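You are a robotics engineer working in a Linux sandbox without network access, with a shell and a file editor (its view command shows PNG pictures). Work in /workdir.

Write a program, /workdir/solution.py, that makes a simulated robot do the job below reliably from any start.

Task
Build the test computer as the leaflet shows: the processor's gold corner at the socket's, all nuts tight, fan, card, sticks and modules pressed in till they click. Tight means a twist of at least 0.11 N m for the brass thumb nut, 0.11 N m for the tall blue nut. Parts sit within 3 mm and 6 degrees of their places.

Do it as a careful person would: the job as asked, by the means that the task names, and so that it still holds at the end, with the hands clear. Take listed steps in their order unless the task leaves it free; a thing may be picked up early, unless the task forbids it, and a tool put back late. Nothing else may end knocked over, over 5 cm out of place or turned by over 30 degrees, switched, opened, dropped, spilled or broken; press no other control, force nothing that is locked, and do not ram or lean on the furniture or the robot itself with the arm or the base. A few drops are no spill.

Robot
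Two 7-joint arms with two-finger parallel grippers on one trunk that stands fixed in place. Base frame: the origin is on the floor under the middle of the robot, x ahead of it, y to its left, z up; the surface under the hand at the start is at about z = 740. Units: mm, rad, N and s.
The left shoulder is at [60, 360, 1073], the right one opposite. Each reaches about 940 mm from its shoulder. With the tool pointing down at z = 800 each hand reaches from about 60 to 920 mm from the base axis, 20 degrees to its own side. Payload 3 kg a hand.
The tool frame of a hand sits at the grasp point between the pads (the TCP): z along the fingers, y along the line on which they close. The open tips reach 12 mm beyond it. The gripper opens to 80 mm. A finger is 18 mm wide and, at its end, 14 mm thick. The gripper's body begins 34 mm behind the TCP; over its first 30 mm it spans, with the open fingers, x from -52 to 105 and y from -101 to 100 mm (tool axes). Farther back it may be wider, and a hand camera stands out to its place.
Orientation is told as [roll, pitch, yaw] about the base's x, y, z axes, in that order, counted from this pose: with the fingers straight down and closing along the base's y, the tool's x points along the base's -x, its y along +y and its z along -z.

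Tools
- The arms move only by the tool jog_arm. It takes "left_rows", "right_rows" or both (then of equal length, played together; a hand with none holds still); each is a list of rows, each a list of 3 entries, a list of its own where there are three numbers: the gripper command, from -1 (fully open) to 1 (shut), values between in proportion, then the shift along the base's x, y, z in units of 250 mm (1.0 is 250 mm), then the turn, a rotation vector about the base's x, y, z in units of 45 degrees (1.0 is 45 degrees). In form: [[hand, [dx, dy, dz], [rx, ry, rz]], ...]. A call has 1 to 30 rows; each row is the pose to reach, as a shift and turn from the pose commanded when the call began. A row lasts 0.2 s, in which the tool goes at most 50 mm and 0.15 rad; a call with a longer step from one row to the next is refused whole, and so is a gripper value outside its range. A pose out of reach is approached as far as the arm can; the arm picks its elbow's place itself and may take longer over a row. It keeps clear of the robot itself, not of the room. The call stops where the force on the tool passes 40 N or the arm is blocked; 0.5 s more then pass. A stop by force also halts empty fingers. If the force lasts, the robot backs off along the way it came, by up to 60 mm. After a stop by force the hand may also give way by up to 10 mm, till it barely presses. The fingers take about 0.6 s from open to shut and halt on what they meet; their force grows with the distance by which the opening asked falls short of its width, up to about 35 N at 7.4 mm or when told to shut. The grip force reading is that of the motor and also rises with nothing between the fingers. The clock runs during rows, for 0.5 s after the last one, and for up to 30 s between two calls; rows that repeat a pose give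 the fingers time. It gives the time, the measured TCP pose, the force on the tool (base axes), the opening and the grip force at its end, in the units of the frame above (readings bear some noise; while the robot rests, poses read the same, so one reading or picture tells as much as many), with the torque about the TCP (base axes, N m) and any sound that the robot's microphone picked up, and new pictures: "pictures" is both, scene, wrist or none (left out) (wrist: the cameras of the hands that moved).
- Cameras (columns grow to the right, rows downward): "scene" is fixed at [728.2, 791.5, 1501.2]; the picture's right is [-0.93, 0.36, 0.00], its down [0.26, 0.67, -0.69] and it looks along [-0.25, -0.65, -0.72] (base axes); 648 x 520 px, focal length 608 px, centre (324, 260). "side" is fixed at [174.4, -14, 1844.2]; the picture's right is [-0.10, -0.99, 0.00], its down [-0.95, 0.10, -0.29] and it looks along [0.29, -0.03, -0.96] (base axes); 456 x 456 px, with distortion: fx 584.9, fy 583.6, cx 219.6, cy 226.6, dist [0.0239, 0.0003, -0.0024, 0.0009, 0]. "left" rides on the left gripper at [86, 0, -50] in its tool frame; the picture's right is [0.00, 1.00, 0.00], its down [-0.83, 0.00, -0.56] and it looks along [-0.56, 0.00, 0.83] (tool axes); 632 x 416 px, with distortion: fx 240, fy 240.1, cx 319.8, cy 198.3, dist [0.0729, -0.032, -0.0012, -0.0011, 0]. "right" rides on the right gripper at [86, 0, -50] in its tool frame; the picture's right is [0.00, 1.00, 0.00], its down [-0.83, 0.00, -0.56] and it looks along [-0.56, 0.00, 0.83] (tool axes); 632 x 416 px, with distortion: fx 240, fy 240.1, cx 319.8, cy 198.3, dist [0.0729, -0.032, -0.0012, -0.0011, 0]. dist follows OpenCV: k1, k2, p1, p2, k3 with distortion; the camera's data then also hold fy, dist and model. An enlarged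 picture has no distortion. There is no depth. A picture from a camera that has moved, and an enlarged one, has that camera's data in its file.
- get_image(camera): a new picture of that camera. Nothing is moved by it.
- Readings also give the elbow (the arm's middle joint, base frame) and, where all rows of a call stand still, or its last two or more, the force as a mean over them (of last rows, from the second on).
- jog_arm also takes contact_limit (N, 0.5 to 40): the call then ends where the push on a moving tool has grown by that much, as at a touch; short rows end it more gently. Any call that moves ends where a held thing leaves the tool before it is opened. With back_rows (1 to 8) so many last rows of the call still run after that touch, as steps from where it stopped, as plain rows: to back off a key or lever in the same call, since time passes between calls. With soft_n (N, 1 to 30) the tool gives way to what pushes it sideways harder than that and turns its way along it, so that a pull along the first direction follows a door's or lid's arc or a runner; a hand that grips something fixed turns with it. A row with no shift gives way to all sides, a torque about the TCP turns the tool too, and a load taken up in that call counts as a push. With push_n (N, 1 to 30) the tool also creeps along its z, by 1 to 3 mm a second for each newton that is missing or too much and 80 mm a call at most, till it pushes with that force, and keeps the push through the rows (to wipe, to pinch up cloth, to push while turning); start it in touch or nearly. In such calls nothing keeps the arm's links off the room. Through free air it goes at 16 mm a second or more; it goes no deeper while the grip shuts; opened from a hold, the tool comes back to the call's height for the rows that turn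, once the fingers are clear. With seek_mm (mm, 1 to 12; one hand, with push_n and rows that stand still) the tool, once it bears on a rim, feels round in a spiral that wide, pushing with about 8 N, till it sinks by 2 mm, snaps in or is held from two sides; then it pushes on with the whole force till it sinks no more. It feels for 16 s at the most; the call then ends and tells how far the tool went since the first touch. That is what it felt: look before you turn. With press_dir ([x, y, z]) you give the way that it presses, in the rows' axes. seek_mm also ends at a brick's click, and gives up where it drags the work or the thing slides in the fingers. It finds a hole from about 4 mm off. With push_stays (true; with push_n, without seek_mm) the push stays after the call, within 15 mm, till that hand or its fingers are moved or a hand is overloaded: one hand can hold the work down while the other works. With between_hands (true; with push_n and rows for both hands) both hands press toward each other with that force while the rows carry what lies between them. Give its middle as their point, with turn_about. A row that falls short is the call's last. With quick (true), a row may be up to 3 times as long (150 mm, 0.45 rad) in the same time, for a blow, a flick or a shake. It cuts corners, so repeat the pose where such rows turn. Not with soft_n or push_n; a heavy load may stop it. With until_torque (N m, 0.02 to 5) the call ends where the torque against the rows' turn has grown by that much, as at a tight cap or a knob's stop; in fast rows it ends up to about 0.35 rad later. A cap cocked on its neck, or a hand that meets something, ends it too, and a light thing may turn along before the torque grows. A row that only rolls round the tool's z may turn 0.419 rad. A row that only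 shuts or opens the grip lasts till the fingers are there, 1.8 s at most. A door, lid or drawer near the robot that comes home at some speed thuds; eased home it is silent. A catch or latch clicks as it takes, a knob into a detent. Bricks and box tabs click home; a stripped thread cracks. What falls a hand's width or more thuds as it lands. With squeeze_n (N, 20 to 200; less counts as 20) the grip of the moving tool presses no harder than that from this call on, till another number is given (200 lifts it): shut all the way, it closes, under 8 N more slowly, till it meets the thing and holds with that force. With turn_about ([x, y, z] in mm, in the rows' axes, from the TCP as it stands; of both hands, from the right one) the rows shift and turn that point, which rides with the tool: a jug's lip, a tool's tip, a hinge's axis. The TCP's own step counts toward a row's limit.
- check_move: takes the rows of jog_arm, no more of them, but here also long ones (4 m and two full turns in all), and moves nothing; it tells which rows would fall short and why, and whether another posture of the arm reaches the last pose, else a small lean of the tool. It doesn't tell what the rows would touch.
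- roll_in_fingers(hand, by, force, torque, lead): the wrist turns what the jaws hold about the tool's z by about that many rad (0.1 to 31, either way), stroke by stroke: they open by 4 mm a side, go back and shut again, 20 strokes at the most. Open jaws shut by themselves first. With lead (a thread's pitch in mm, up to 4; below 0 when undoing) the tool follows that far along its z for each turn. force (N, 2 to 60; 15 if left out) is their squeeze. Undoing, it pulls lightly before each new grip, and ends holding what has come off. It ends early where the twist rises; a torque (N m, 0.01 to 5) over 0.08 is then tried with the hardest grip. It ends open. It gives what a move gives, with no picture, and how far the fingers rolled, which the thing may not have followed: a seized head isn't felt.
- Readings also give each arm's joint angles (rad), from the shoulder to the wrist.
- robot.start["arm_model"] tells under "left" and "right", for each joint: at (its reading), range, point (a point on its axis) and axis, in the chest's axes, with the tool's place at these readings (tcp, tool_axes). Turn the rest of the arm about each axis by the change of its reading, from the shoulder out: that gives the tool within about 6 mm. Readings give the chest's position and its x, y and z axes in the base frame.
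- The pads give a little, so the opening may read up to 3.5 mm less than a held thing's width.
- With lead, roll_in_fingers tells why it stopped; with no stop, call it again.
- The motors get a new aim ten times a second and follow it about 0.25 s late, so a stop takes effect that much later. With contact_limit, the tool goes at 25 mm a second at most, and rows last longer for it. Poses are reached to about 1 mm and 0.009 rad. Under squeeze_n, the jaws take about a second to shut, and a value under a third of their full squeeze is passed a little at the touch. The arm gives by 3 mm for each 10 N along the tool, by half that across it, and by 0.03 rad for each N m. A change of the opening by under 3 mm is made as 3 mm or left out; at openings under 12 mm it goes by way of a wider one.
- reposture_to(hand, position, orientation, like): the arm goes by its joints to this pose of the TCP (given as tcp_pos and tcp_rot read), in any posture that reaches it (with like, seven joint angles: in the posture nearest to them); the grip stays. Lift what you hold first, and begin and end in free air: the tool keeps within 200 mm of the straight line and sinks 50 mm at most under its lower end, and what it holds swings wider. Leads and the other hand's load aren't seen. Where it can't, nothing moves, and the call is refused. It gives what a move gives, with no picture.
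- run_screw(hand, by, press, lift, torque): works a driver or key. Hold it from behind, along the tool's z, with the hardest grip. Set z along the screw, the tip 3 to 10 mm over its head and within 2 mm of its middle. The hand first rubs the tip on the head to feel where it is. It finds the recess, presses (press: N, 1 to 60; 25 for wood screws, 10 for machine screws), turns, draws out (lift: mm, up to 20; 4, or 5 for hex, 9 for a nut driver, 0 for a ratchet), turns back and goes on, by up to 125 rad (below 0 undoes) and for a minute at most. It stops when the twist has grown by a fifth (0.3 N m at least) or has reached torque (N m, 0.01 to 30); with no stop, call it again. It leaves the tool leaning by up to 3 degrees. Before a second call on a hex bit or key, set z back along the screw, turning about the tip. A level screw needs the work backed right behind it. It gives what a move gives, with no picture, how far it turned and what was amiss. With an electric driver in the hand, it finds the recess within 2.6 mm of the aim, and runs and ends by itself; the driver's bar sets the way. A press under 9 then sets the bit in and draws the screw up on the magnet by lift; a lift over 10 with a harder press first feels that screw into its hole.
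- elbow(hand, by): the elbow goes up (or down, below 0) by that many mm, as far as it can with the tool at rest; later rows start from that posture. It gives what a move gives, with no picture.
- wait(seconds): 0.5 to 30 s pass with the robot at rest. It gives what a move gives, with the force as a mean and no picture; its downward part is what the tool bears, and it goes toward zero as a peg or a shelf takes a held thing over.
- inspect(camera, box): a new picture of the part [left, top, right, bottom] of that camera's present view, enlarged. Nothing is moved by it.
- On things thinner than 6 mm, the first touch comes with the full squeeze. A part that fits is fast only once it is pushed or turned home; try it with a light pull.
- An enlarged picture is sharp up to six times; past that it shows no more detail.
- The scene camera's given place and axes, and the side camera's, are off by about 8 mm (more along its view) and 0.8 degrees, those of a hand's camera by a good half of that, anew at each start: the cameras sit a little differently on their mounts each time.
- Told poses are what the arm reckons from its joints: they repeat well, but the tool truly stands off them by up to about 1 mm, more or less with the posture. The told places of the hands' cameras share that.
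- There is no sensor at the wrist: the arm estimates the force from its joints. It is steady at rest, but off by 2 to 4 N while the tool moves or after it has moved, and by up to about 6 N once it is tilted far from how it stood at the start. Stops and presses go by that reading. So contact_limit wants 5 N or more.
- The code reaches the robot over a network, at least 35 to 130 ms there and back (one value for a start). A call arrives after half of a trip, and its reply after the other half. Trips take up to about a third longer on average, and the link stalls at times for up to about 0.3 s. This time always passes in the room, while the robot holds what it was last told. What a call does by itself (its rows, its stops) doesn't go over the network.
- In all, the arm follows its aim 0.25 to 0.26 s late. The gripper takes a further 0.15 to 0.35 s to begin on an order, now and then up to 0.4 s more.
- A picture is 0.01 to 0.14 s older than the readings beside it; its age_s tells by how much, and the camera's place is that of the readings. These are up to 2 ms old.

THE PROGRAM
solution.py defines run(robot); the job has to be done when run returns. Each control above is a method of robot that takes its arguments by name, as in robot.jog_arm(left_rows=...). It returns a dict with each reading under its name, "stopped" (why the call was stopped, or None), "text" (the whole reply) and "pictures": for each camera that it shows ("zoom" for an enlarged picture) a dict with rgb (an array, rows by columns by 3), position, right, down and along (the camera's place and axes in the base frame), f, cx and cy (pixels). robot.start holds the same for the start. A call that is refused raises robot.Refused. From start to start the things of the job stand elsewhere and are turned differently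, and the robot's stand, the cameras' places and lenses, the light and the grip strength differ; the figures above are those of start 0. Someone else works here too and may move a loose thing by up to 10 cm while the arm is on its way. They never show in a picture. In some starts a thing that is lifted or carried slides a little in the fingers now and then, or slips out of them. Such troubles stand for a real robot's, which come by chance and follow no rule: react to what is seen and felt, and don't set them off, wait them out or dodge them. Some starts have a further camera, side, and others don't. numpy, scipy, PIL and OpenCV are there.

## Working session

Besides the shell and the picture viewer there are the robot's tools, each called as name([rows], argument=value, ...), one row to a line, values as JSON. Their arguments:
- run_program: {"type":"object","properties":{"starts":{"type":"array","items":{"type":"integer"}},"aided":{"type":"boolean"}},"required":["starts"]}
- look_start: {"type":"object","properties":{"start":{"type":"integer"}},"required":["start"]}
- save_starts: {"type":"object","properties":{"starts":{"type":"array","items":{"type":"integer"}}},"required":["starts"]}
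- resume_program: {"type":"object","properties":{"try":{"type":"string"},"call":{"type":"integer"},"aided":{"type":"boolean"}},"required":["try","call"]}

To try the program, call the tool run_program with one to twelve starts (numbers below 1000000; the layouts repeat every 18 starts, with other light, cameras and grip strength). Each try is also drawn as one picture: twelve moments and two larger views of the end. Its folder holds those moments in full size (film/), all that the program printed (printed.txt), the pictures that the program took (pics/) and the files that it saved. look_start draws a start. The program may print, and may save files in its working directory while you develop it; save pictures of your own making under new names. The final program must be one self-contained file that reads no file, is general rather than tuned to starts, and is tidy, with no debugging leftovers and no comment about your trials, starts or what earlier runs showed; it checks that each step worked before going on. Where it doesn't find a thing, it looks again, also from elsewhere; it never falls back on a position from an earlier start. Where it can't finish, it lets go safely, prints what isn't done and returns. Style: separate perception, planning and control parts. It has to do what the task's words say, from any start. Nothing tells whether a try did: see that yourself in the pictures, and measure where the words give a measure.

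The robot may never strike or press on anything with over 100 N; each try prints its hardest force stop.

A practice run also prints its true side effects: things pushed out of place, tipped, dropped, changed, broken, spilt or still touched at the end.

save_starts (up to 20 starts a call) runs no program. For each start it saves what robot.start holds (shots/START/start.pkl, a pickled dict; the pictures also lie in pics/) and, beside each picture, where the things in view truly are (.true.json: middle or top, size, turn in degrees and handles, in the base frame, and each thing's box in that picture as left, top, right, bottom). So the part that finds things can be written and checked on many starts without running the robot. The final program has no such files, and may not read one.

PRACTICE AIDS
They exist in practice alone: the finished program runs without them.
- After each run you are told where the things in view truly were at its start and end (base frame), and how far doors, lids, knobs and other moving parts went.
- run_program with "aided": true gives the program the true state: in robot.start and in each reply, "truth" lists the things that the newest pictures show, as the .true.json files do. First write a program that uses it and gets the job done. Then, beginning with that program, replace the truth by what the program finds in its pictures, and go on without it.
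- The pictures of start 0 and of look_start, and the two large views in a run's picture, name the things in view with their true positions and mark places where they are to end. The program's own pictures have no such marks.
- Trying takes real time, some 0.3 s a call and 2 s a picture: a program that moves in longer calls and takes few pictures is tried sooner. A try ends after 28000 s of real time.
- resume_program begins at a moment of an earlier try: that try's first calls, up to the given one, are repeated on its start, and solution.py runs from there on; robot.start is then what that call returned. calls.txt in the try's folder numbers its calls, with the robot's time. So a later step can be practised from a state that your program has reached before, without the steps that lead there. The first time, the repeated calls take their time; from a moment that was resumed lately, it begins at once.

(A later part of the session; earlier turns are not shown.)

```bash
cd /workdir; cat src/36_scene.py src/40_arm.py src/42_clear.py
```

```text
# ---------------------------------------------------------------------------
# Perception: what is where
# ---------------------------------------------------------------------------

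class Thing:
    """One part. Once it is on the build it has a place, and once it is fast there it is done."""

    def __init__(self, kind, pose):
        self.kind, self.pose = kind, pose
        self.place, self.done = None, False

    @property
    def middle(self):
        return carry(self.pose, self.kind.middle)


def unblocked(view):
    """The pixels that the view's own hand and its load leave free."""
    return ~cover(view, [solid for solids, pose in view.blockers for solid in moved(solids, pose)], 2)


class Scene:
    """The bench with its fixtures, the parts on it and which of its spots have been seen."""

    def __init__(self, tray):
        self.tray = tray
        self.things = []
        self.lost_at = None
        self.supports = moved([*TRAY.solids, PEDESTAL, *BOARD_REST], tray)
        self.leaflet = LEAFLET.moved(tray)
        self.screens = moved([LEAFLET, *HOLDERS], tray)
        self.fixtures = self.supports + self.screens + moved([*WALLS, *NEXT_BENCH], tray)
        self.top = box(BENCH_X, BENCH_Y, (0, 40)).moved(tray)
        self.ground = box(BENCH_X + np.array([8, -8]), BENCH_Y + np.array([8, -8]), (0, 1)).moved(tray)
        spots = carry(tray, [(x, y, 8) for x in np.arange(BENCH_X[0] + 10, BENCH_X[1], 15)
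                             for y in np.arange(BENCH_Y[0] + 10, BENCH_Y[1], 15)])
        self.spots = spots[self.leaflet.distance(spots) > 10]
        self.seen = np.zeros(len(self.spots), bool)

    def of(self, kind):
        return [thing for thing in self.things if thing.kind is kind]

    def loose(self, kind=None):
        return [thing for thing in self.things if thing.place is None and kind in (None, thing.kind)]

    def at(self, place):
        return next((thing for thing in self.things if thing.place is place), None)

    @property
    def base(self):
        """The part that the others are put on: the frame, and later the mainboard."""
        return self.at(BOARD_PLACE) or self.at(FRAME_PLACE)

    def pose_of(self, place):
        return self.base.pose @ inverse(self.base.place.pose) @ place.pose

    def move_build(self, base_pose):
        change = base_pose @ inverse(self.base.pose)
        for thing in self.things:
            if thing.place is not None:
                thing.pose = change @ thing.pose

    def blockers(self, but=()):
        """What can hide something, as a View takes it."""
        return [(thing.kind.bodies, thing.pose) for thing in self.things if thing not in but] + [
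            (self.screens, np.eye(4))]

    def support(self, place, kind):
        """The height on which a part of this kind would rest at a place."""
        if kind in (BOARD, FRAME):
            return TABLE + 10 * (kind is BOARD)
        solids = self.supports + [BOARD.bodies[0].moved(board.pose) for board in self.of(BOARD) if board.place]
        return max([TABLE] + [solid.corners[:, 2].max() for solid in solids
                              if solid.distance(np.r_[place[:2], solid.middle[2]]) < 0])

    def unexplained(self, view, kind):
        """The pixels on the bench where no known part accounts for a colour of this kind."""
        known = [solid.moved(thing.pose) for thing in self.things for solid in thing.kind.solids
                 if any(tint == solid.tint or tint not in HUES for tint in kind.tints)]
        return (cover(view, [self.top]) & ~cover(view, [self.leaflet], 2)
                & ~cover(view, known, 1.5 * view.focal / (view.eye[2] - TABLE) + 1))

    def in_sight(self, view, thing):
        """The share of a part that the view should show."""
        points = carry(thing.pose, thing.kind.skin[::max(1, len(thing.kind.skin) // 60)])
        others = view.behind(self.blockers([thing]))
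        return np.mean(view.inside(view.project(points), 2) & ~others.hidden(points))

    def take_in(self, view, closer):
        """Forget the loose parts that a view no longer shows, and add those that it newly shows."""
        for thing in self.loose():
            if self.in_sight(view, thing) > 0.9 and colour_score(view, thing.kind, thing.pose) < 0.12:
                self.things.remove(thing)
        for kind in KINDS:
            self.add_found(view, closer, kind)
        self.seen |= self.shown(view, self.spots)

    def add_found(self, view, closer, kind):
        def usable(picture):
            return self.unexplained(picture, kind) & ~cover(picture, moved(*view.blockers[0]), 2)

        candidates = search(view, lambda points: closer(points).behind(self.blockers()), kind, usable, self.support,
                            cover(view, [self.ground]))
        while len(self.of(kind)) < kind.count:
            merit, pose = next(candidates, (None, None))
            if merit is None:
                break
            if merit > (THIN_FOUND if kind in TOPPLING else FOUND):
                self.things.append(Thing(kind, pose))
                self.things[-1].place = FRAME_PLACE if kind is FRAME else None

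    def shown(self, view, points):
        """Which points a view shows, near enough to make out a small part."""
        depth = (points - view.eye) @ view.camera[:3, 2]
        steep = (view.eye[2] - points[:, 2]) > 0.68 * np.linalg.norm(points - view.eye, axis=1)
        clear = view.inside(view.project(points), 12) & steep & (depth < view.focal / 0.55)
        clear[clear] = ~view.behind(self.blockers()).hidden(points[clear], 4)
        return clear


def find_tray(view, closer):
    """The parts tray's pose, which tells where the bench's fixtures are; None if it is not shown."""
    found = search(view, closer, TRAY, unblocked, lambda place, kind: TABLE)
    return next((pose for merit, pose in found if merit > FOUND), None)
# ---------------------------------------------------------------------------
# Planning: the arm's joints and the tool's way
# ---------------------------------------------------------------------------

WRIST = 207.0


class Arm:
    """One arm's kinematics, from the model that the robot gives."""

    def __init__(self, start, side):
        model = start['arm_model'][side]
        chest = np.array(start['chest position'], float)
        self.sign = 1 if side == 'left' else -1
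        self.rest = np.array(model['at'], float)
        self.limits = np.array(model['range'], float)
        self.points = np.array(model['point'], float) + chest
        self.axes = unit(model['axis'])
        self.tool = shift(*(model['tcp'] + chest))
        self.tool[:3, :3] = Rotation.from_matrix(np.array(model['tool_axes']).T).as_matrix()
        self.strains = {}

    def forward(self, joints):
        """The tool's pose, and each joint's point and axis."""
        turns = Rotation.from_rotvec(self.axes * (joints - self.rest)[:, None]).as_matrix()
        rotation, offset = np.eye(3), np.zeros(3)
        points, axes = np.empty((7, 3)), np.empty((7, 3))
        for k in range(7):
            points[k], axes[k] = rotation @ self.points[k] + offset, rotation @ self.axes[k]
            rotation = rotation @ turns[k]
            offset = points[k] - rotation @ self.points[k]
        pose = shift(*offset)
        pose[:3, :3] = rotation
        return pose @ self.tool, points, axes

    def reach(self, joints, target, rounds=3, upright=0.0):
        """The nearest joints that put the tool at the target; upright draws the elbow upward."""
        joints = np.array(joints, float)
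        for _ in range(rounds):
            pose, points, axes = self.forward(joints)
            error = np.r_[(target[:3, 3] - pose[:3, 3]) / 400, np.radians(turn_between(pose, target))]
            rates = np.hstack([np.cross(axes, pose[:3, 3] - points) / 400, axes]).T
            wish = np.zeros(7)
            wish[2] = -upright * joints[2]
            step = wish + rates.T @ np.linalg.solve(rates @ rates.T + 1e-4 * np.eye(6), error - rates @ wish)
            joints += step / max(1.0, np.abs(step).max() / 0.4)
        return joints

    def wrist(self, pose):
        """The way from the shoulder to the wrist."""
        return pose[:3, 3] - WRIST * pose[:3, 2] - self.points[0]

    def twist(self, pose):
        """About how far a pose turns the last joint from the middle of its range."""
        return wrap(heading(pose[:3, 1]) - 90 - heading(self.wrist(pose)) + 45 * self.sign)

    def yaw_and_lean(self, pose):
        """An orientation as a yaw within the wrist's range, then a lean as a rotation vector."""
        lean = aligning(-UP, pose[:3, 2])
        yaw = heading((inverse(lean) @ pose @ DOWNWARD)[:3, 0])
        middle = heading(self.wrist(pose)) - 45 * self.sign
        return middle + wrap(yaw - middle), turn_between(np.eye(4), lean)

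    def may_reach(self, pose):
        return length(self.wrist(pose)) < 800 and self.sign * pose[1, 3] > -260 and abs(self.twist(pose)) < 158

    def posture(self, pose):
        """The joints for a pose, come to from the tool pointing down with the elbow up."""
        yaw, lean = self.yaw_and_lean(pose)
        wrist = self.wrist(pose)
        bearing = heading(wrist)
        joints = np.array([-self.sign * np.radians(bearing), 0.3, 0, 1.8, 0, 1.0, self.sign * np.radians(yaw - bearing)])
        for share in np.linspace(0, 1, 2 + int(length(lean) / 15))[length(lean) < 1:]:
            stage = shift(*self.points[0] + wrist) @ turn(*share * lean) @ turn(z=yaw) @ DOWNWARD @ shift(z=WRIST)
            joints = self.reach(joints, stage, rounds=4, upright=0.3)
        return self.reach(joints, pose, rounds=4)

    def strain(self, pose):
        """How awkward a pose is for the arm, from 0 up; infinite where it is out of reach."""
        key = tuple(np.round(np.r_[pose[:3, 3] / 8, pose[:3, 1] * 20, pose[:3, 2] * 20]))
        if key not in self.strains:
            joints = self.posture(pose)
            spare = np.minimum(joints - self.limits[:, 0], self.limits[:, 1] - joints).min()
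            reached = length(self.forward(joints)[0][:3, 3] - pose[:3, 3]) < 1 and spare > 0.1 and joints[3] > 0.75
            self.strains[key] = (8 * max(0.0, 0.4 - spare) + 8 * max(0.0, 1.2 - joints[3])
                                 + 10 * max(0.0, 0.35 - abs(joints[5]))) if reached else np.inf
        return self.strains[key]

    def way(self, start, end, step=40.0, twist=7.0):
        """Poses from start to end, in a straight line and turning the way that the wrist can."""
        (yaw, lean), (last_yaw, last_lean) = self.yaw_and_lean(start), self.yaw_and_lean(end)
        travel = end[:3, 3] - start[:3, 3]
        swing = np.hypot(last_yaw - yaw, length(last_lean - lean))
        count = max(1, int(np.ceil(max(length(travel) / step, swing / twist))))
        return [shift(*(start[:3, 3] + share * travel)) @ turn(*(lean + share * (last_lean - lean)))
                @ turn(z=yaw + share * (last_yaw - yaw)) @ DOWNWARD for share in np.arange(1, count + 1) / count]


# ---------------------------------------------------------------------------
# Planning: room for the hand
# ---------------------------------------------------------------------------

# Sideways margins in mm, and what it costs to make do with each.
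CROWDING = {11: 0.0, 7: 0.7, 4: 2.0, 2: 6.0, 1: 14.0}


@functools.cache
def body_skin():
    points = np.vstack([solid.skin(2.0 if solid.corners[:, 2].max() > -45 else 5.0) for solid in HAND_BODY])
    return points[(points[:, 2] > -46) | (np.arange(len(points)) % 4 == 0)]


@functools.cache
def finger_skin(*widths):
    return np.vstack([solid.skin(2.0) for width in widths for solid in finger_solids(width)])


class Relief:
    """The height of whatever stands on the bench, as a map with cells of 1 mm."""

    def __init__(self, origin, heights, solids):
        self.origin, self.heights = origin, heights.copy()
        for solid in solids:
            self.add(solid)
        self.grown = [self.heights]

    def add(self, solid):
        low = np.clip(np.floor(solid.corners.min(0)[:2] - self.origin), 0, self.heights.shape).astype(int)
        high = np.clip(np.ceil(solid.corners.max(0)[:2] - self.origin) + 1, 0, self.heights.shape).astype(int)
        x, y = np.arange(low[0], high[0])[:, None] + self.origin[0], np.arange(low[1], high[1]) + self.origin[1]
        top, bottom = np.inf, -np.inf
        for normal, level in zip(solid.normals, solid.levels):
            plane = (level - normal[0] * x - normal[1] * y) / (normal[2] or 1e-9)
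            top, bottom = (np.minimum(top, plane), bottom) if normal[2] >= 0 else (top, np.maximum(bottom, plane))
        part = self.heights[low[0]:high[0], low[1]:high[1]]
        part[:] = np.where(top >= bottom, np.maximum(part, top), part)

    def cells(self, points):
        cells = np.clip(np.round(points[..., :2] - self.origin).astype(int), 0, np.array(self.heights.shape) - 1)
        return cells[..., 0], cells[..., 1]

    def headroom(self, points, margin):
        """How far the points could sink, if all that stands there were wider by the margin."""
        while len(self.grown) <= margin:
            shape = cv2.MORPH_RECT if len(self.grown) % 5 in (1, 3) else cv2.MORPH_CROSS
            self.grown.append(cv2.dilate(self.grown[-1], cv2.getStructuringElement(shape, (3, 3))))
        return float((points[:, 2] - self.grown[margin][self.cells(points)]).min())

    def sinking(self, tool, fingers, margin=1):
        """How far the hand could sink from a pose and still keep this margin."""
        room = self.headroom(carry(tool, fingers), margin) - 0.5
        if room < -20:
            return room
        return min(room, self.headroom(carry(tool, body_skin()), margin + 1) - 0.4 * margin - 0.8)

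    def crowding(self, tool, fingers):
        """What the lack of room about the hand costs; infinite where the hand would touch."""
        if self.sinking(tool, fingers) < 0:
            return np.inf
        return next(cost for margin, cost in CROWDING.items() if self.sinking(tool, fingers, margin) >= 0)
```

```bash
cd /workdir; cat src/44_plan.py src/50_hand.py
```

```text
# ---------------------------------------------------------------------------
# Planning: holds, transfers, routes and viewpoints
# ---------------------------------------------------------------------------

FINGER_PLAY = 8.0
MOST_LEAN = 52.0
LOOK_BACK = 65.0

Stance = namedtuple('Stance', 'cost side tool part', defaults=(None, None, None))
Transfer = namedtuple('Transfer', 'cost thing hold pick put place', defaults=(None,) * 5)
Sweep = namedtuple('Sweep', 'cost side hold first last', defaults=(None,) * 4)
NO_STANCE, NO_TRANSFER = Stance(np.inf), Transfer(np.inf)


def cheapest(options, default):
    return min(options, key=lambda option: option.cost, default=default)


def lean_of(tool):
    return float(np.degrees(np.arccos(np.clip(-tool[2, 2], -1, 1))))


def lean_cost(tool):
    return (lean_of(tool) / 15) ** 2 if lean_of(tool) <= MOST_LEAN else np.inf


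class Hold:
    """A way to hold a part: tool is the tool's pose in the part's axes."""

    def __init__(self, kind, pinch, tool, cost):
        self.kind, self.pinch, self.tool, self.cost = kind, pinch, tool, cost
        self.opening = pinch.width + FINGER_PLAY
        self.fingers = finger_skin(pinch.width, self.opening)

    def fits(self):
        """Whether the hand keeps off the rest of the part."""
        skin = carry(inverse(self.tool), self.kind.skin)
        return (all(solid.distance(skin).min() > 4 for solid in HAND_BODY)
                and all(solid.distance(skin).min() > 1 for solid in finger_solids(self.opening)))


@functools.cache
def holds_of(kind):
    holds = []
    for rank, pinch in enumerate(kind.pinches):
        for sign, pitch, short in itertools.product((1, -1), range(-180, 180, 4), np.arange(0, pinch.slack + 0.1, 1.5)):
            tool = tool_pose(pinch.spot, heading(sign * pinch.axis) - 90, pitch) @ shift(z=-short)
            holds.append(Hold(kind, pinch, tool, min(rank, 1) + 0.2 * short))
    return holds


def alike(kind, pose):
    """The poses that a part could just as well be said to have."""
    return [pose @ turn(z=yaw) for yaw in kind.turns] if abs(pose[2, 2]) > 0.9 else [pose]


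def lookout(tool):
    """From where the hand's camera has a good view of what the tool is to reach."""
    return tool @ shift(z=-LOOK_BACK)


class Setting:
    """The bench as it is now, without the parts to be moved: where could a hand stand in it?"""

    def __init__(self, planner, without):
        self.planner, self.scene, self.arms = planner, planner.scene, planner.arms
        solids = [solid.moved(thing.pose) for thing in self.scene.things if thing not in without
                  for solid in thing.kind.bodies]
        self.relief = Relief(planner.fixed.origin, planner.fixed.heights, solids)
        self.stances = {}

    def tool_cost(self, side, tool, fingers, limit=np.inf):
        """What speaks against a pose, its lean apart; not worked out beyond the limit."""
        arm = self.arms[side]
        if not arm.may_reach(tool):
            return np.inf
        cost = (arm.twist(tool) / 110) ** 2 + (max(0.0, -arm.sign * tool[1, 3] - 60) / 70) ** 2
        cost += self.planner.shunning(side, tool)
        for term in (lambda: self.relief.crowding(tool, fingers), lambda: arm.strain(tool)):
            cost = cost + term() if cost < limit else np.inf
        return cost

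    def stance(self, side, hold, poses):
        """The best way for a hand to have this hold on a part in one of these poses."""
        key = side, hold, poses[0].tobytes()
        if key not in self.stances:
            arm, best = self.arms[side], NO_STANCE
            for pose in sorted(poses, key=lambda pose: abs(arm.twist(pose @ hold.tool))):
                tool = pose @ hold.tool
                cost = self.tool_cost(side, tool, hold.fingers, best.cost)
                if cost < best.cost and arm.strain(lookout(tool)) < np.inf:
                    best = Stance(cost, side, tool, pose)
            self.stances[key] = best
        return self.stances[key]

    def transfer(self, thing, start, goal, place=None, limit=np.inf):
        """The best way to take a part at one pose and to let it go at another."""
        starts, goals = alike(thing.kind, start), alike(thing.kind, goal)
        options = [(hold.cost + lean_cost(start @ hold.tool) + lean_cost(goal @ hold.tool), hold)
                   for hold in holds_of(thing.kind)]
        best = Transfer(limit)
        for base, hold in sorted(options, key=lambda option: option[0]):
            for side in self.arms:
                cost = base + 0.5 * (side != self.planner.busy_side)
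                if cost < best.cost and hold.fits:
                    pick = self.stance(side, hold, starts)
                    put = self.stance(side, hold, goals) if cost + pick.cost < best.cost else NO_STANCE
                    if cost + pick.cost + put.cost < best.cost:
                        best = Transfer(cost + pick.cost + put.cost, thing, hold, pick, put, place)
        return best if best.thing else NO_TRANSFER

    def sides_for(self, kind, pose):
        """The hands that could hold a part in this pose."""
        poses = alike(kind, pose)
        holds = sorted(holds_of(kind), key=lambda hold: lean_cost(pose @ hold.tool))
        return [side for side in self.arms if any(
            lean_cost(pose @ hold.tool) < np.inf and hold.fits and self.stance(side, hold, poses).side for hold in holds)]

    def gaps(self):
        """For each cell, the distance to the nearest that is not known to be bare bench."""
        bare = np.zeros(self.relief.heights.shape, np.uint8)
        bare[self.relief.cells(self.scene.spots[self.scene.seen])] = 1
        bare = cv2.dilate(bare, np.ones((17, 17), np.uint8)) & (self.relief.heights < TABLE + 0.5)
        return cv2.distanceTransform(bare, cv2.DIST_L2, 5)

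    def free_poses(self, thing, wish):
        """Poses on the bare bench that a part could take, the best first; wish gives a place's cost."""
        kind, spots = thing.kind, self.scene.spots[self.scene.seen]
        lying = [rest for rest in kind.rests if abs(rest[2, 2]) < 0.9]
        options = []
        for rest in lying if kind in TOPPLING else kind.rests:
            change = 0 if rest[2, 2] > 0.9 else 1 + angle_between(rest[2, :3], thing.pose[2, :3]) / 10
            for yaw in range(0, 360 // len(kind.turns) if abs(rest[2, 2]) > 0.9 else 360, 30):
                pose = turn(z=yaw) @ rest
                outline = carry(pose, kind.skin[::len(kind.skin) // 500 + 1])
                gaps = self.gaps[self.relief.cells(spots[:, None] + outline)].min(1)
                options += [(change + max(0.0, 60 - gap) / 8 + wish(spot), yaw, shift(*spot[:2], TABLE) @ pose)
                            for spot, gap in zip(spots, gaps) if gap > 6]
        chosen = []
        for _, yaw, pose in sorted(options, key=lambda option: option[0]):
            if all(other[0] != yaw or np.abs(other[1] - pose).max() > 35 or other[1][2, 2] != pose[2, 2] for other in chosen):
                chosen.append((yaw, pose))
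                yield pose

    def detour(self, thing, goal, wish):
        """A transfer to a free spot from which the part can go on to its goal, if it has one."""
        takers = self.sides_for(thing.kind, thing.pose)
        givers = takers if goal is None else self.sides_for(thing.kind, goal)

        def cost_of(spot):
            return wish(spot) + sum(min(max(0.0, length(spot[:2] - self.arms[side].points[0, :2]) - 680) / 15
                                        for side in sides) for sides in (takers, givers))

        found = []
        for rank, pose in enumerate(itertools.islice(self.free_poses(thing, cost_of), 120 * bool(takers and givers))):
            first = self.transfer(thing, thing.pose, pose)
            second = Transfer(0.0) if goal is None or not first.thing else self.transfer(thing, pose, goal)
            if first.cost + second.cost < np.inf:
                found.append(first._replace(cost=first.cost + second.cost + 0.1 * rank))
            if len(found) == 10:
                break
        return cheapest(found, NO_TRANSFER)

    def sweep(self, nut):
        """The widest turn that a hand can give a nut on its stud, in yaws of the tool."""
        seat = shift(*self.scene.pose_of(nut.place)[:3, 3])
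        holds = [hold for hold in holds_of(nut.kind) if lean_of(hold.tool) < 1 and hold.tool[1, 1] > 0]
        sweeps = []
        for (side, arm), hold in itertools.product(self.arms.items(), holds):
            yaws = heading(arm.wrist(seat @ hold.tool)) - 45 * arm.sign + np.arange(150, -151, -10)
            costs = [self.tool_cost(side, seat @ turn(z=yaw) @ hold.tool, hold.fingers) for yaw in yaws]
            for first, last in itertools.combinations(range(len(yaws)), 2):
                span = yaws[first] - yaws[last]
                if 25 < span < 185:
                    cost = max(costs[first:last + 1]) + 900 / span + hold.cost + (side != self.planner.busy_side)
                    sweeps.append(Sweep(cost, side, hold, yaws[first], yaws[last]))
        return cheapest(sweeps, Sweep(np.inf))

    def best_tool(self, options, fingers):
        """The best of some poses, each with a cost of its own, for either hand."""
        best = NO_STANCE
        for (cost, tool), side in itertools.product(sorted(options, key=lambda option: option[0]), self.arms):
            cost += 0.5 * (side != self.planner.busy_side)
            cost += self.tool_cost(side, tool, fingers, best.cost - cost)
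            best = Stance(cost, side, tool) if cost < best.cost else best
        return best

    def crowning(self, thing):
        """How shut fingers can bear on a part in its place."""
        spot, yaw = thing.kind.crown
        seat = self.scene.pose_of(thing.place)
        tools = [seat @ tool_pose(spot, yaw + half, pitch) @ shift(z=-FINGER_TIP)
                 for half in (0, 180) for pitch in range(-20, 21, 5)]
        return self.best_tool([(lean_cost(tool), tool) for tool in tools], finger_skin(0.0))

    def vantage(self, target, distance, yaw=0.0, pitch=22.0):
        """From where a hand's camera looks at a point, as nearly as may be with this yaw and pitch."""
        options = []
        for swing, tip in itertools.product(range(-180, 180, 30), (-30, -20, -10, 0, 10)):
            camera = tool_pose((0, 0, 0), yaw + swing, pitch + tip) @ CAMERA_MOUNT
            tool = tool_pose(target - distance * camera[:3, 2] - camera[:3, 3], yaw + swing, pitch + tip)
            options.append((abs(swing) / 12 + abs(tip) / 4, tool))
        return self.best_tool(options, finger_skin(OPEN))

    def route(self, side, start, end, points):
        """The stops of a move: up as far as the points on the tool need it, across and down."""
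        routes = []
        for limit in (np.inf, self.scene.tray[0, 3] - 30):
            corners = [start, *[placed(pose, np.minimum(pose[:3, 3], (limit, np.inf, np.inf)))
                                for pose in (start, end) if pose[0, 3] > limit], end]
            poses = [start] + [pose for leg in zip(corners, corners[1:]) for pose in self.arms[side].way(*leg, 15)]
            floor = TABLE + 70 * (length((end - start)[:2, 3]) > 120)
            level = max(pose[2, 3] + max(18 - self.relief.headroom(shape, 11), floor - shape[:, 2].min())
                        for pose in poses for shape in [carry(pose, points)])
            stops = [at_height(pose, max(level, pose[2, 3])) for pose in corners]
            stops = stops[:1] * 2 * int(level > start[2, 3]) + stops[1:] + [stops[-1], end] * int(level > end[2, 3])
            routes.append((level + 30 * len(corners), stops))
        return min(routes, key=lambda route: route[0])[1]


class Planner:
    """Chooses the next transfer, and remembers the poses that did not work out."""

    def __init__(self, scene, arms):
        self.scene, self.arms = scene, arms
        self.fixed = Relief(scene.tray[:2, 3] - (400, 340), np.full((740, 1400), TABLE, np.float32), scene.fixtures)
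        self.busy_side = 'right'
        self.shunned = []

    def setting(self, *without):
        return Setting(self, without)

    def shunning(self, side, tool):
        return 6.0 * sum(side == other.side and length((tool - other.tool)[:3, 3]) < 15
                         and np.abs(tool - other.tool)[:3, :3].max() < 0.3 for other in self.shunned)

    def goal(self, place):
        """The pose in which a part may be let go at the latest."""
        return shift(z=place.inside - 2) @ self.scene.pose_of(place)

    def delivery(self, places):
        """The transfer of a loose part to one of these places, or else one that leads up to it."""
        place = max(places, key=lambda place: min(length(self.goal(place)[:3, 3] - arm.points[0])
                                                  for arm in self.arms.values()))
        goal = self.goal(place)
        settings = {thing: self.setting(thing) for thing in self.scene.loose(place.kind)}
        best = NO_TRANSFER
        for thing, setting in settings.items():
            best = cheapest([best, setting.transfer(thing, thing.pose, goal, place, best.cost)], best)
        if best.cost > 36:
            for thing, setting in settings.items():
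                relay = setting.detour(thing, goal, lambda spot: (length(spot - thing.middle) + length(spot - goal[:3, 3])) / 200)
                best = cheapest([best, relay._replace(cost=relay.cost + 14)], best)
        return best

    def clearing(self, thing):
        """A transfer that takes a neighbour out of the way to a part."""
        others = [other for other in self.scene.loose() if other is not thing
                  and length(other.middle - thing.middle) < 125 + other.kind.radius]
        others.sort(key=lambda other: (not self.setting(thing, other).sides_for(thing.kind, thing.pose),
                                       length(other.middle - thing.middle) - other.kind.radius))
        transfers = (self.removal(other, thing.middle) for other in others
                     if other.kind not in TOPPLING or abs(other.pose[2, 2]) < 0.9)
        return next((transfer for transfer in transfers if transfer.thing), NO_TRANSFER)

    def removal(self, thing, avoided):
        """A transfer that takes a part well away from a point."""
        clear = 150 + thing.kind.radius
        return self.setting(thing).detour(
            thing, None, lambda spot: max(0.0, clear - length(spot - avoided)) / 12 + length(spot - thing.middle) / 200)


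# ---------------------------------------------------------------------------
# Control: one hand and its camera
# ---------------------------------------------------------------------------

class Link:
    """The connection to the robot, with its newest readings and a count of the clicks it has heard."""

    def __init__(self, robot):
        self.robot = robot
        self.readings = dict(robot.start)
        self.clicks = 0

    def call(self, control, **arguments):
        try:
            reply = getattr(self.robot, control)(**arguments)
        except self.robot.Refused as refusal:
            raise Trouble(f'{control} was refused: {refusal}') from refusal
        self.readings.update(reply)
        self.clicks += any('heard' in line and ('snap' in line or 'click' in line) for line in reply['text'].split('\n'))
        return reply


class Hand:
    """Moves one hand, works its fingers and takes its pictures."""

    def __init__(self, link, side):
        self.link, self.side = link, side
        self.arm = Arm(link.robot.start, side)
        self.opening = OPEN
        self.aim = self.pose
        self.mount = CAMERA_MOUNT
        self.balance = np.ones(3)
        self.lens = link.robot.start['pictures'].get(side) or link.call('get_image', camera=side)['pictures'][side]

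    def reading(self, name):
        return np.array(self.link.readings[f'{self.side}_{name}'], float)

    @property
    def pose(self):
        pose = shift(*self.reading('tcp_pos'))
        pose[:3, :3] = Rotation.from_euler('xyz', self.reading('tcp_rot')).as_matrix()
        return pose @ DOWNWARD

    @property
    def position(self):
        return self.reading('tcp_pos')

    @property
    def width(self):
        return float(self.reading('grip_width'))

    @property
    def joints(self):
        return self.reading('joint angles')

    def jog(self, poses, openings=None, **options):
        """Pass through these poses in one call, and keep track of what the arm now aims at."""
        openings = openings or [self.opening] * len(poses)
        self.opening = openings[-1]
        rows = [[float(1 - opening / 40), ((pose[:3, 3] - self.aim[:3, 3]) / 250).tolist(),
                 (turn_between(self.aim, pose) / 45).tolist()] for pose, opening in zip(poses, openings)]
        reply = self.link.call('jog_arm', **{f'{self.side}_rows': rows}, pictures='none', **options)
        wanted, miss = poses[-1], self.position - poses[-1][:3, 3]
        yielded = reply['stopped'] or {'push_n', 'soft_n'} & set(options)
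        if yielded or length(miss) > 3:
            self.aim = self.pose
        else:
            self.aim = placed(turn(*0.25 * turn_between(wanted, self.pose)) @ wanted, wanted[:3, 3] + 0.25 * miss)
        return reply

    def go(self, *targets, step=40.0, **options):
        """Move straight from one target to the next; gives the last reply."""
        stops = [self.aim, *targets]
        poses = [pose for start, end in zip(stops, stops[1:]) for pose in self.arm.way(start, end, step)]
        while True:
            reply = self.jog(poses[:28], **options)
            if reply['stopped'] or len(poses) <= 28:
                return reply
            poses = self.arm.way(self.aim, poses[28], step) + poses[29:]

    def set_fingers(self, opening, **options):
        self.opening = float(np.clip(opening, 0, OPEN))
        return self.jog([self.aim] * 3, **options)

    def snap(self, points=None):
        """A picture enlarged about these points, or else the camera's whole view."""
        rows, columns = self.lens['rgb'].shape[:2]
        frame = np.array([0, 0, columns, rows])
        if points is not None:
            pixels = View(self.lens, self.pose @ self.mount).project(points)
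            low, high = np.clip(pixels.min(0), 0, frame[2:]), np.clip(pixels.max(0), 0, frame[2:])
            half = frame[2:] / 2 * np.clip(((high - low) / frame[2:]).max(), 1 / 6, 1)
            middle = np.clip((low + high) / 2, half, frame[2:] - half)
            frame = np.r_[middle - half, middle + half]
        reply = self.link.call('inspect', camera=self.side, box=[int(round(value)) for value in frame])
        return reply['pictures']['zoom']

    def view(self, points=None, load=None):
        """A view in the base frame; load is what the hand holds, as solids and their pose in the tool."""
        blockers = [(finger_solids(self.width) + HAND_BODY[:1], self.pose)]
        if load:
            blockers.append((load[0], self.pose @ load[1]))
        return View(self.snap(points), self.pose @ self.mount, self.balance, blockers)

    def calibrate(self):
        """Find where the camera sits on the hand, from pictures of the fingers."""
        sights = []
        for opening, sides in ((14, (0,)), (OPEN, (-1, 1))):
            self.set_fingers(opening)
            self.link.call('wait', seconds=0.5)
            for side in sides:
                middle = np.array([0, side * (self.width / 2 + 10), -4])
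                picture = self.snap(carry(self.pose, middle + [(0, -42, 0), (0, 42, 0)]))
                sights.append((View(picture, CAMERA_MOUNT), finger_seams(self.width)))
        self.mount, self.balance, score = fit_camera(sights)
        return score
```

```bash
cd /workdir; cat src/52_eyes.py src/54_handling.py
```

```text
# ---------------------------------------------------------------------------
# Control: looking and measuring
# ---------------------------------------------------------------------------

def find_again(hand, scene, thing):
    """Measure a loose part closely; False if it is not where it was."""
    kind = thing.kind
    view = hand.view(surroundings(kind, thing.pose, 14)).behind(scene.blockers([thing]))
    tilts = 3 * (kind is BOARD)
    merit, pose = judge(view, kind, thing.pose, loose_doubt(kind, thing.pose, 4, 4, tilts))
    merit, pose = judge(view, kind, pose, loose_doubt(kind, pose, 1, 1, tilts / 3))
    if merit > STILL_THERE:
        thing.pose = pose
    return merit > STILL_THERE


def measure_build(hand, scene, place=None, load=None):
    """Measure where the build stands, most closely about a place; False if it is not where it was."""
    base = scene.base
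    targets = [carry(base.pose, base.kind.corners)]
    if place is not None:
        targets.append(carry(scene.pose_of(place), [(x, y, 0) for x in (-30, 30) for y in (-45, 45)]))
    views = [hand.view(points, load and (load.thing.kind.bodies, load.pose)).behind(
        scene.blockers([base, load and load.thing])) for points in targets]
    pose, _ = fit_shape([(views[0], base.kind.solids)], base.pose, (5, 5, 0, 0, 0, 2))
    pose, score = fit_shape([(view, base.kind.solids) for view in views], pose, (1, 1, 0, 0, 0, 0.5), rounds=2)
    if score > STILL_THERE:
        scene.move_build(pose)
    return score > STILL_THERE


def measure_seated(hand, scene, thing, highest):
    """The merit of a part in its place and its pose there, up to so high above its seat."""
    kind, seat = thing.kind, scene.pose_of(thing.place)
    seat = min(alike(kind, seat), key=lambda pose: length(turn_between(pose, thing.pose)))
    points = np.vstack([surroundings(kind, shift(z=height) @ seat, 8) for height in (0, highest)])
    view = hand.view(points).behind(scene.blockers([thing]))
    spin = 0 if kind.round else 1
    fits = [judge(view, kind, shift(z=height) @ seat, (0.3, 0.3, 3, 0, 0, 0)) for height in np.arange(0, highest + 1, 5)]
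    pose = max(fits, key=lambda fit: fit[0])[1]
    return judge(view, kind, pose, (1.5, 1.5, 0, 1.5, 1.5, 3 * spin))


class Load:
    """A part in a hand: pose is its pose in the tool's axes, kept up by looking at it."""

    def __init__(self, hand, thing, hold, pose):
        self.hand, self.thing, self.hold, self.width = hand, thing, hold, hand.width
        self.origin = thing.pose
        self.pose = self.centred(inverse(hand.pose) @ pose)
        self.taken = self.pose
        self.first_sight, self.first_score = self.sight(self.pose, 2)

    def centred(self, pose):
        """The pose as the pads leave it: midway between them and square to them."""
        spot, axis = carry(pose, self.hold.pinch.spot), pose[:3, :3] @ self.hold.pinch.axis
        return shift(spot[0], 0, spot[2]) @ aligning(axis, (0, np.sign(axis[1]), 0)) @ shift(*-spot) @ pose

    def sight(self, guess, doubt):
        """The pose that the camera sees, free to have slid and turned between the pads."""
        kind, tool = self.thing.kind, self.hand.pose
        view = self.hand.view(surroundings(kind, tool @ self.taken, 8))
        pose, _ = refit([view], kind.solids, tool @ guess, tool, (doubt, 0, doubt, 0, 1.5 * doubt, 0))
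        pose, score = refit([view], kind.solids, pose, tool, (1, 0.4, 1, 0.4, 1.5, 0.4), rounds=2)
        return inverse(tool) @ pose, score

    @property
    def held(self):
        return self.hand.opening == 0 and self.hand.width > max(2.0, self.width - 4)

    def update(self):
        """Take account of any sliding since the part was taken."""
        seen, score = self.sight(self.pose @ inverse(self.taken) @ self.first_sight, 5)
        slide = seen @ inverse(self.first_sight)
        corners = carry(self.taken, self.thing.kind.corners)
        slid = np.linalg.norm(carry(slide, corners) - corners, axis=1).max() > 1.2
        if score > 0.6 * self.first_score:
            self.pose = self.centred(slide @ self.taken) if slid else self.taken


# ---------------------------------------------------------------------------
# Control: moving, taking and fitting parts
# ---------------------------------------------------------------------------

REST_POSES = {'left': tool_pose((430, 470, 1040)), 'right': tool_pose((430, -390, 1040))}
TOUCH_N, FEEL_N, PRESS_N = 6, 8, 30
THREAD_PITCH = 0.8
TIGHT_NM = 0.17


class Handling:
    """What the hands can do with the parts."""

    def __init__(self, link, hands, scene):
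        self.link, self.hands, self.scene = link, hands, scene
        self.planner = Planner(scene, {side: hand.arm for side, hand in hands.items()})

    # Moving and looking

    def travel(self, hand, target, load=None, opening=None):
        """Go to a pose over all that stands in the way; the other hand makes room first."""
        for other in self.hands.values():
            if other is not hand and length(other.position - REST_POSES[other.side][:3, 3]) > 20:
                self.follow_route(other, REST_POSES[other.side])
        self.planner.busy_side = hand.side
        self.follow_route(hand, target, load, opening)

    def follow_route(self, hand, target, load=None, opening=None):
        points = [body_skin()[::3], finger_skin(OPEN, 40.0, 0.0)[::3]]
        if load:
            points.append(carry(load.pose, load.thing.kind.skin))
        stops = self.planner.setting(load and load.thing).route(hand.side, hand.aim, target, np.vstack(points))
        if opening is not None:
            if length((stops[0] - hand.aim)[:2, 3]) < 1 and length(turn_between(stops[0], hand.aim)) < 1:
                self.move(hand, stops[0])
            hand.opening = opening
        self.move(hand, *stops, load=load)

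    def move(self, hand, *targets, load=None, **options):
        """A move through free air, which has to arrive."""
        reply = hand.go(*targets, **options)
        if load and not load.held:
            raise Trouble(f'the {load.thing.kind.name} slipped out of the fingers')
        if length(hand.position - targets[-1][:3, 3]) > 4 or length(turn_between(hand.pose, targets[-1])) > 3:
            raise Trouble(f'the {hand.side} hand did not arrive: {reply["stopped"] or "out of reach"}')

    def look_at(self, target, distance, **wishes):
        """Bring a camera to bear on a point; gives its hand."""
        stance = self.planner.setting().vantage(np.asarray(target, float), distance, **wishes)
        if stance.side is None:
            raise Trouble('no camera gets to see that place')
        self.travel(self.hands[stance.side], stance.tool, opening=OPEN)
        return self.hands[stance.side]

    def look_around(self, hand):
        self.scene.take_in(hand.view(), hand.view)

    def check_build(self, hand, place=None, load=None):
        if not measure_build(hand, self.scene, place, load):
            raise BuildMoved('the build is not where it was')

    # Taking and putting

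    def carry_out(self, transfer):
        hand = self.hands[transfer.pick.side]
        if transfer.place is BOARD_PLACE:
            self.travel(hand, shift(-60, 0, 120) @ transfer.put.tool, opening=OPEN)
            self.check_build(hand)
        load = self.pick(hand, transfer)
        try:
            self.move(hand, shift(z=16) @ hand.aim, load=load, step=5)
            if transfer.place:
                self.seat(load, transfer.place, transfer.put.part)
            else:
                self.set_down(load, transfer.put.part)
        except Trouble:
            self.planner.shunned += [transfer.pick, transfer.put]
            self.put_back(load)
            raise

    def pick(self, hand, transfer):
        """Measure a part from close by and shut the fingers on it."""
        thing, hold, stance = transfer.thing, transfer.hold, transfer.pick
        relief = self.planner.setting().relief
        outlook = lookout(stance.tool)
        self.planner.shunned.append(stance)
        self.travel(hand, shift(z=max(0.0, 8 - relief.sinking(outlook, hold.fingers, 4))) @ outlook,
                    opening=min(OPEN, hold.opening + 16))
        before = thing.pose
        if not find_again(hand, self.scene, thing):
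            self.scene.things.remove(thing)
            self.look_around(hand)
            raise Trouble(f'the {thing.kind.name} is not where it was')
        pose = thing.pose @ inverse(before) @ stance.part
        tool = pose @ hold.tool
        blocked = -self.planner.setting(thing).relief.sinking(tool, hold.fingers)
        if blocked > 1.5:
            raise Trouble(f'there is no room for the hand at the {thing.kind.name}')
        tool = shift(z=max(0.0, blocked)) @ tool
        hand.opening = hold.opening
        self.move(hand, shift(z=45) @ tool, *[shift(z=26) @ tool] * 2)
        hand.go(tool, step=5, contact_limit=10)
        if hand.position[2] - tool[2, 3] > 2.5:
            raise Trouble(f'the fingers met something at the {thing.kind.name}')
        hand.set_fingers(0)
        if not -3.5 < hand.width - hold.pinch.width < 1.5:
            hand.set_fingers(hold.opening)
            raise Trouble(f'the fingers did not get the {thing.kind.name}')
        self.planner.shunned.pop()
        return Load(hand, thing, hold, pose)

    def lower(self, load, goal, entry):
        """Bring a part down toward its goal till it touches; gives how far above that it is."""
        hand, tool = load.hand, goal @ inverse(load.pose)
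        start = shift(z=entry + 4) @ tool
        sinking = self.planner.setting(load.thing).relief.sinking(start, load.hold.fingers)
        if sinking < -1:
            raise Trouble(f'there is no room to put the {load.thing.kind.name}')
        self.move(hand, start, start, load=load, step=20)
        hand.go(shift(z=-np.clip(sinking + 1.5, 0, entry + 6.5)) @ start, step=3, contact_limit=TOUCH_N)
        return self.height(load, goal)

    def height(self, load, goal):
        if not load.held:
            raise Trouble(f'the {load.thing.kind.name} slipped out of the fingers')
        return (load.hand.pose @ load.pose)[2, 3] - goal[2, 3]

    def let_go(self, load):
        hand = load.hand
        load.thing.pose = hand.pose @ load.pose
        hand.set_fingers(load.hold.opening)
        self.withdraw(hand)

    def withdraw(self, hand):
        """Up from the work, to where the camera sees it well."""
        work = hand.aim
        self.move(hand, *[shift(z=28) @ work] * 2, shift(z=65 * (1 + work[2, 2])) @ lookout(work), step=14)

    def set_down(self, load, goal, entry=4.0):
        """Put a part on the bench, or back into its holder."""
        self.travel(load.hand, shift(z=entry + 25) @ goal @ inverse(load.pose), load)
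        load.update()
        if self.lower(load, goal, entry) > 6:
            raise Trouble(f'the {load.thing.kind.name} met something on its way down')
        self.let_go(load)
        load.thing.pose = at_height(load.thing.pose, goal[2, 3])
        if not find_again(load.hand, self.scene, load.thing):
            self.scene.things.remove(load.thing)
            self.look_around(load.hand)

    def put_back(self, load):
        """After a trouble: return the part to where it came from, or else forget where it is."""
        if load.held:
            try:
                self.set_down(load, load.origin, 12.0)
            except Trouble:
                if load.held:
                    load.hand.go(at_height(load.hand.aim, TABLE), step=5, contact_limit=TOUCH_N)
        if load.hand.opening == 0:
            load.hand.set_fingers(load.hold.opening)
            self.scene.things.remove(load.thing)
            self.scene.lost_at = load.hand.position

    def seat(self, load, place, planned):
        """Bring a part onto its stud or into its slot, press it if it is held for that, and let go."""
        hand, thing, clicks = load.hand, load.thing, self.link.clicks
        spin = inverse(self.planner.goal(place)) @ planned
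        hover = shift(z=place.entry + 32)
        self.travel(hand, hover @ self.scene.pose_of(place) @ spin @ inverse(load.pose), load)
        for _ in range(3):
            if place is not BOARD_PLACE:
                self.check_build(hand, place, load)
            load.update()
            goal = self.scene.pose_of(place) @ spin
            height = self.lower(load, goal, place.entry)
            presses = place.fixing == 'press' and length(load.hold.pinch.spot[:2]) < 5
            if self.link.clicks == clicks and (presses or height > place.inside):
                hand.jog([hand.aim] * 2, push_n=PRESS_N if presses else FEEL_N, seek_mm=3, press_dir=[0, 0, -1])
                height = self.height(load, goal)
            if height <= place.inside or self.link.clicks > clicks:
                break
            self.move(hand, shift(z=12) @ hand.aim, hover @ goal @ inverse(load.pose), load=load, step=10)
        else:
            raise Trouble(f'the {thing.kind.name} does not go in')
        thing.place, thing.done = place, place.fixing == 'press' and self.link.clicks > clicks
        self.let_go(load)
        self.check_seated(hand, thing)

    def check_seated(self, hand, thing):
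        """Look whether a part that was just let go is in its place; if not, it counts as loose again."""
        place = thing.place
        merit, pose = measure_seated(hand, self.scene, thing, place.entry + 4)
        off = inverse(self.scene.pose_of(place)) @ pose
        highest = place.entry if place.fixing else 2.5
        fits = merit > STILL_THERE and length(off[:2, 3]) < 2.5 and off[2, 3] < highest and angle_between(off[:3, 2], UP) < 5
        if fits or thing.done:
            thing.done = thing.done or not place.fixing
            thing.pose = pose if place is BOARD_PLACE or not thing.done else at_height(pose, pose[2, 3] - off[2, 3])
            return
        thing.place, thing.pose = None, pose
        if merit <= STILL_THERE:
            self.scene.things.remove(thing)
            self.scene.lost_at = hand.position
        raise Trouble(f'the {thing.kind.name} is not in its place')

    # Making fast

    def press_home(self, thing):
        """Press a part that stands in its slot with shut fingers, till it clicks."""
        stance, clicks = self.planner.setting(thing).crowning(thing), self.link.clicks
        if stance.side is None:
            raise Trouble(f'no hand gets to press the {thing.kind.name}')
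        hand, before = self.hands[stance.side], self.scene.base.pose
        self.planner.shunned.append(stance)
        self.travel(hand, shift(z=45) @ stance.tool, opening=0.0)
        self.check_build(hand, thing.place)
        tool = self.scene.base.pose @ inverse(before) @ stance.tool
        self.move(hand, *[shift(z=thing.place.entry + 6) @ tool] * 2, step=20)
        hand.go(shift(z=-2) @ tool, step=3, contact_limit=TOUCH_N)
        for _ in range(2):
            if self.link.clicks == clicks:
                hand.jog([hand.aim] * 8, push_n=PRESS_N, press_dir=[0, 0, -1])
        thing.done = self.link.clicks > clicks
        hand.go(shift(z=10) @ hand.aim, step=5)
        hand.opening = 40.0
        self.withdraw(hand)
        self.check_seated(hand, thing)
        if not thing.done:
            raise Trouble(f'the {thing.kind.name} did not click')

    def screw_home(self, nut):
        """Turn a nut that sits on its stud, stroke by stroke, till it is tight."""
        sweep = self.planner.setting(nut).sweep(nut)
        if sweep.cost == np.inf:
            raise Trouble(f'no hand gets to turn the {nut.kind.name}')
        hand, hold = self.hands[sweep.side], sweep.hold

        def tool_at(yaw, height):
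            return shift(*self.scene.pose_of(nut.place)[:3, 3] + height * UP) @ turn(z=yaw) @ hold.tool

        self.travel(hand, shift(z=LOOK_BACK - 10) @ tool_at(sweep.first, 0), opening=hold.opening)
        self.check_build(hand, nut.place)
        self.check_seated(hand, nut)
        height = max(0.0, (nut.pose - self.scene.pose_of(nut.place))[2, 3])
        self.move(hand, *[tool_at(sweep.first, height + 22)] * 2)
        hand.go(tool_at(sweep.first, height), step=5, contact_limit=10)
        hand.set_fingers(0)
        span = sweep.first - sweep.last
        yaws = np.linspace(sweep.first, sweep.last, int(np.ceil(span / 20)) + 1)
        drop, tight = THREAD_PITCH * span / 360, False
        for _ in range(int((height + 3) / drop) + 2):
            if abs(hand.width - hold.pinch.width + 1) > 2.5:
                break
            heights = np.maximum(0.0, np.linspace(height, height - drop, len(yaws)))
            halted = hand.jog([tool_at(*row) for row in zip(yaws, heights)][1:], until_torque=0.22)['stopped']
            height = heights[-1]
            reached = yaws.mean() + wrap(heading(hand.aim[:3, 1]) - 90 - yaws.mean())
            back = [tool_at(yaw, height) for yaw in yaws[::-1] if yaw > min(reached + 1, yaws[1])]
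            hand.jog([hand.aim, *back, back[-1]], [hold.opening] * (len(back) + 1) + [0.0])
            tight = bool(halted or height == 0) and self.proves_tight(hand, lambda yaw: tool_at(sweep.first + yaw, height), hold)
            if tight:
                break
        hand.set_fingers(hold.opening)
        self.withdraw(hand)
        self.check_seated(hand, nut)
        nut.done = tight and (nut.pose - self.scene.pose_of(nut.place))[2, 3] < 2.5
        if not nut.done:
            raise Trouble(f'the {nut.kind.name} is not tight')

    def proves_tight(self, hand, tool_at, hold):
        """Turn a gripped nut on in small steps, and back with open fingers: does it resist enough?"""
        def twists(yaws):
            return [hand.jog([tool_at(yaw)])[f'{hand.side}_wrist_torque'][2] for yaw in yaws]

        loaded = np.convolve(twists(np.arange(-3, -28, -3)), np.ones(4) / 4, 'valid').max()
        hand.set_fingers(hold.opening)
        idle = np.mean(twists([-20, -13, -6, 3, 2, 1, 0])[3:])
        if loaded - idle < TIGHT_NM:
            hand.set_fingers(0)
        return loaded - idle >= TIGHT_NM
```

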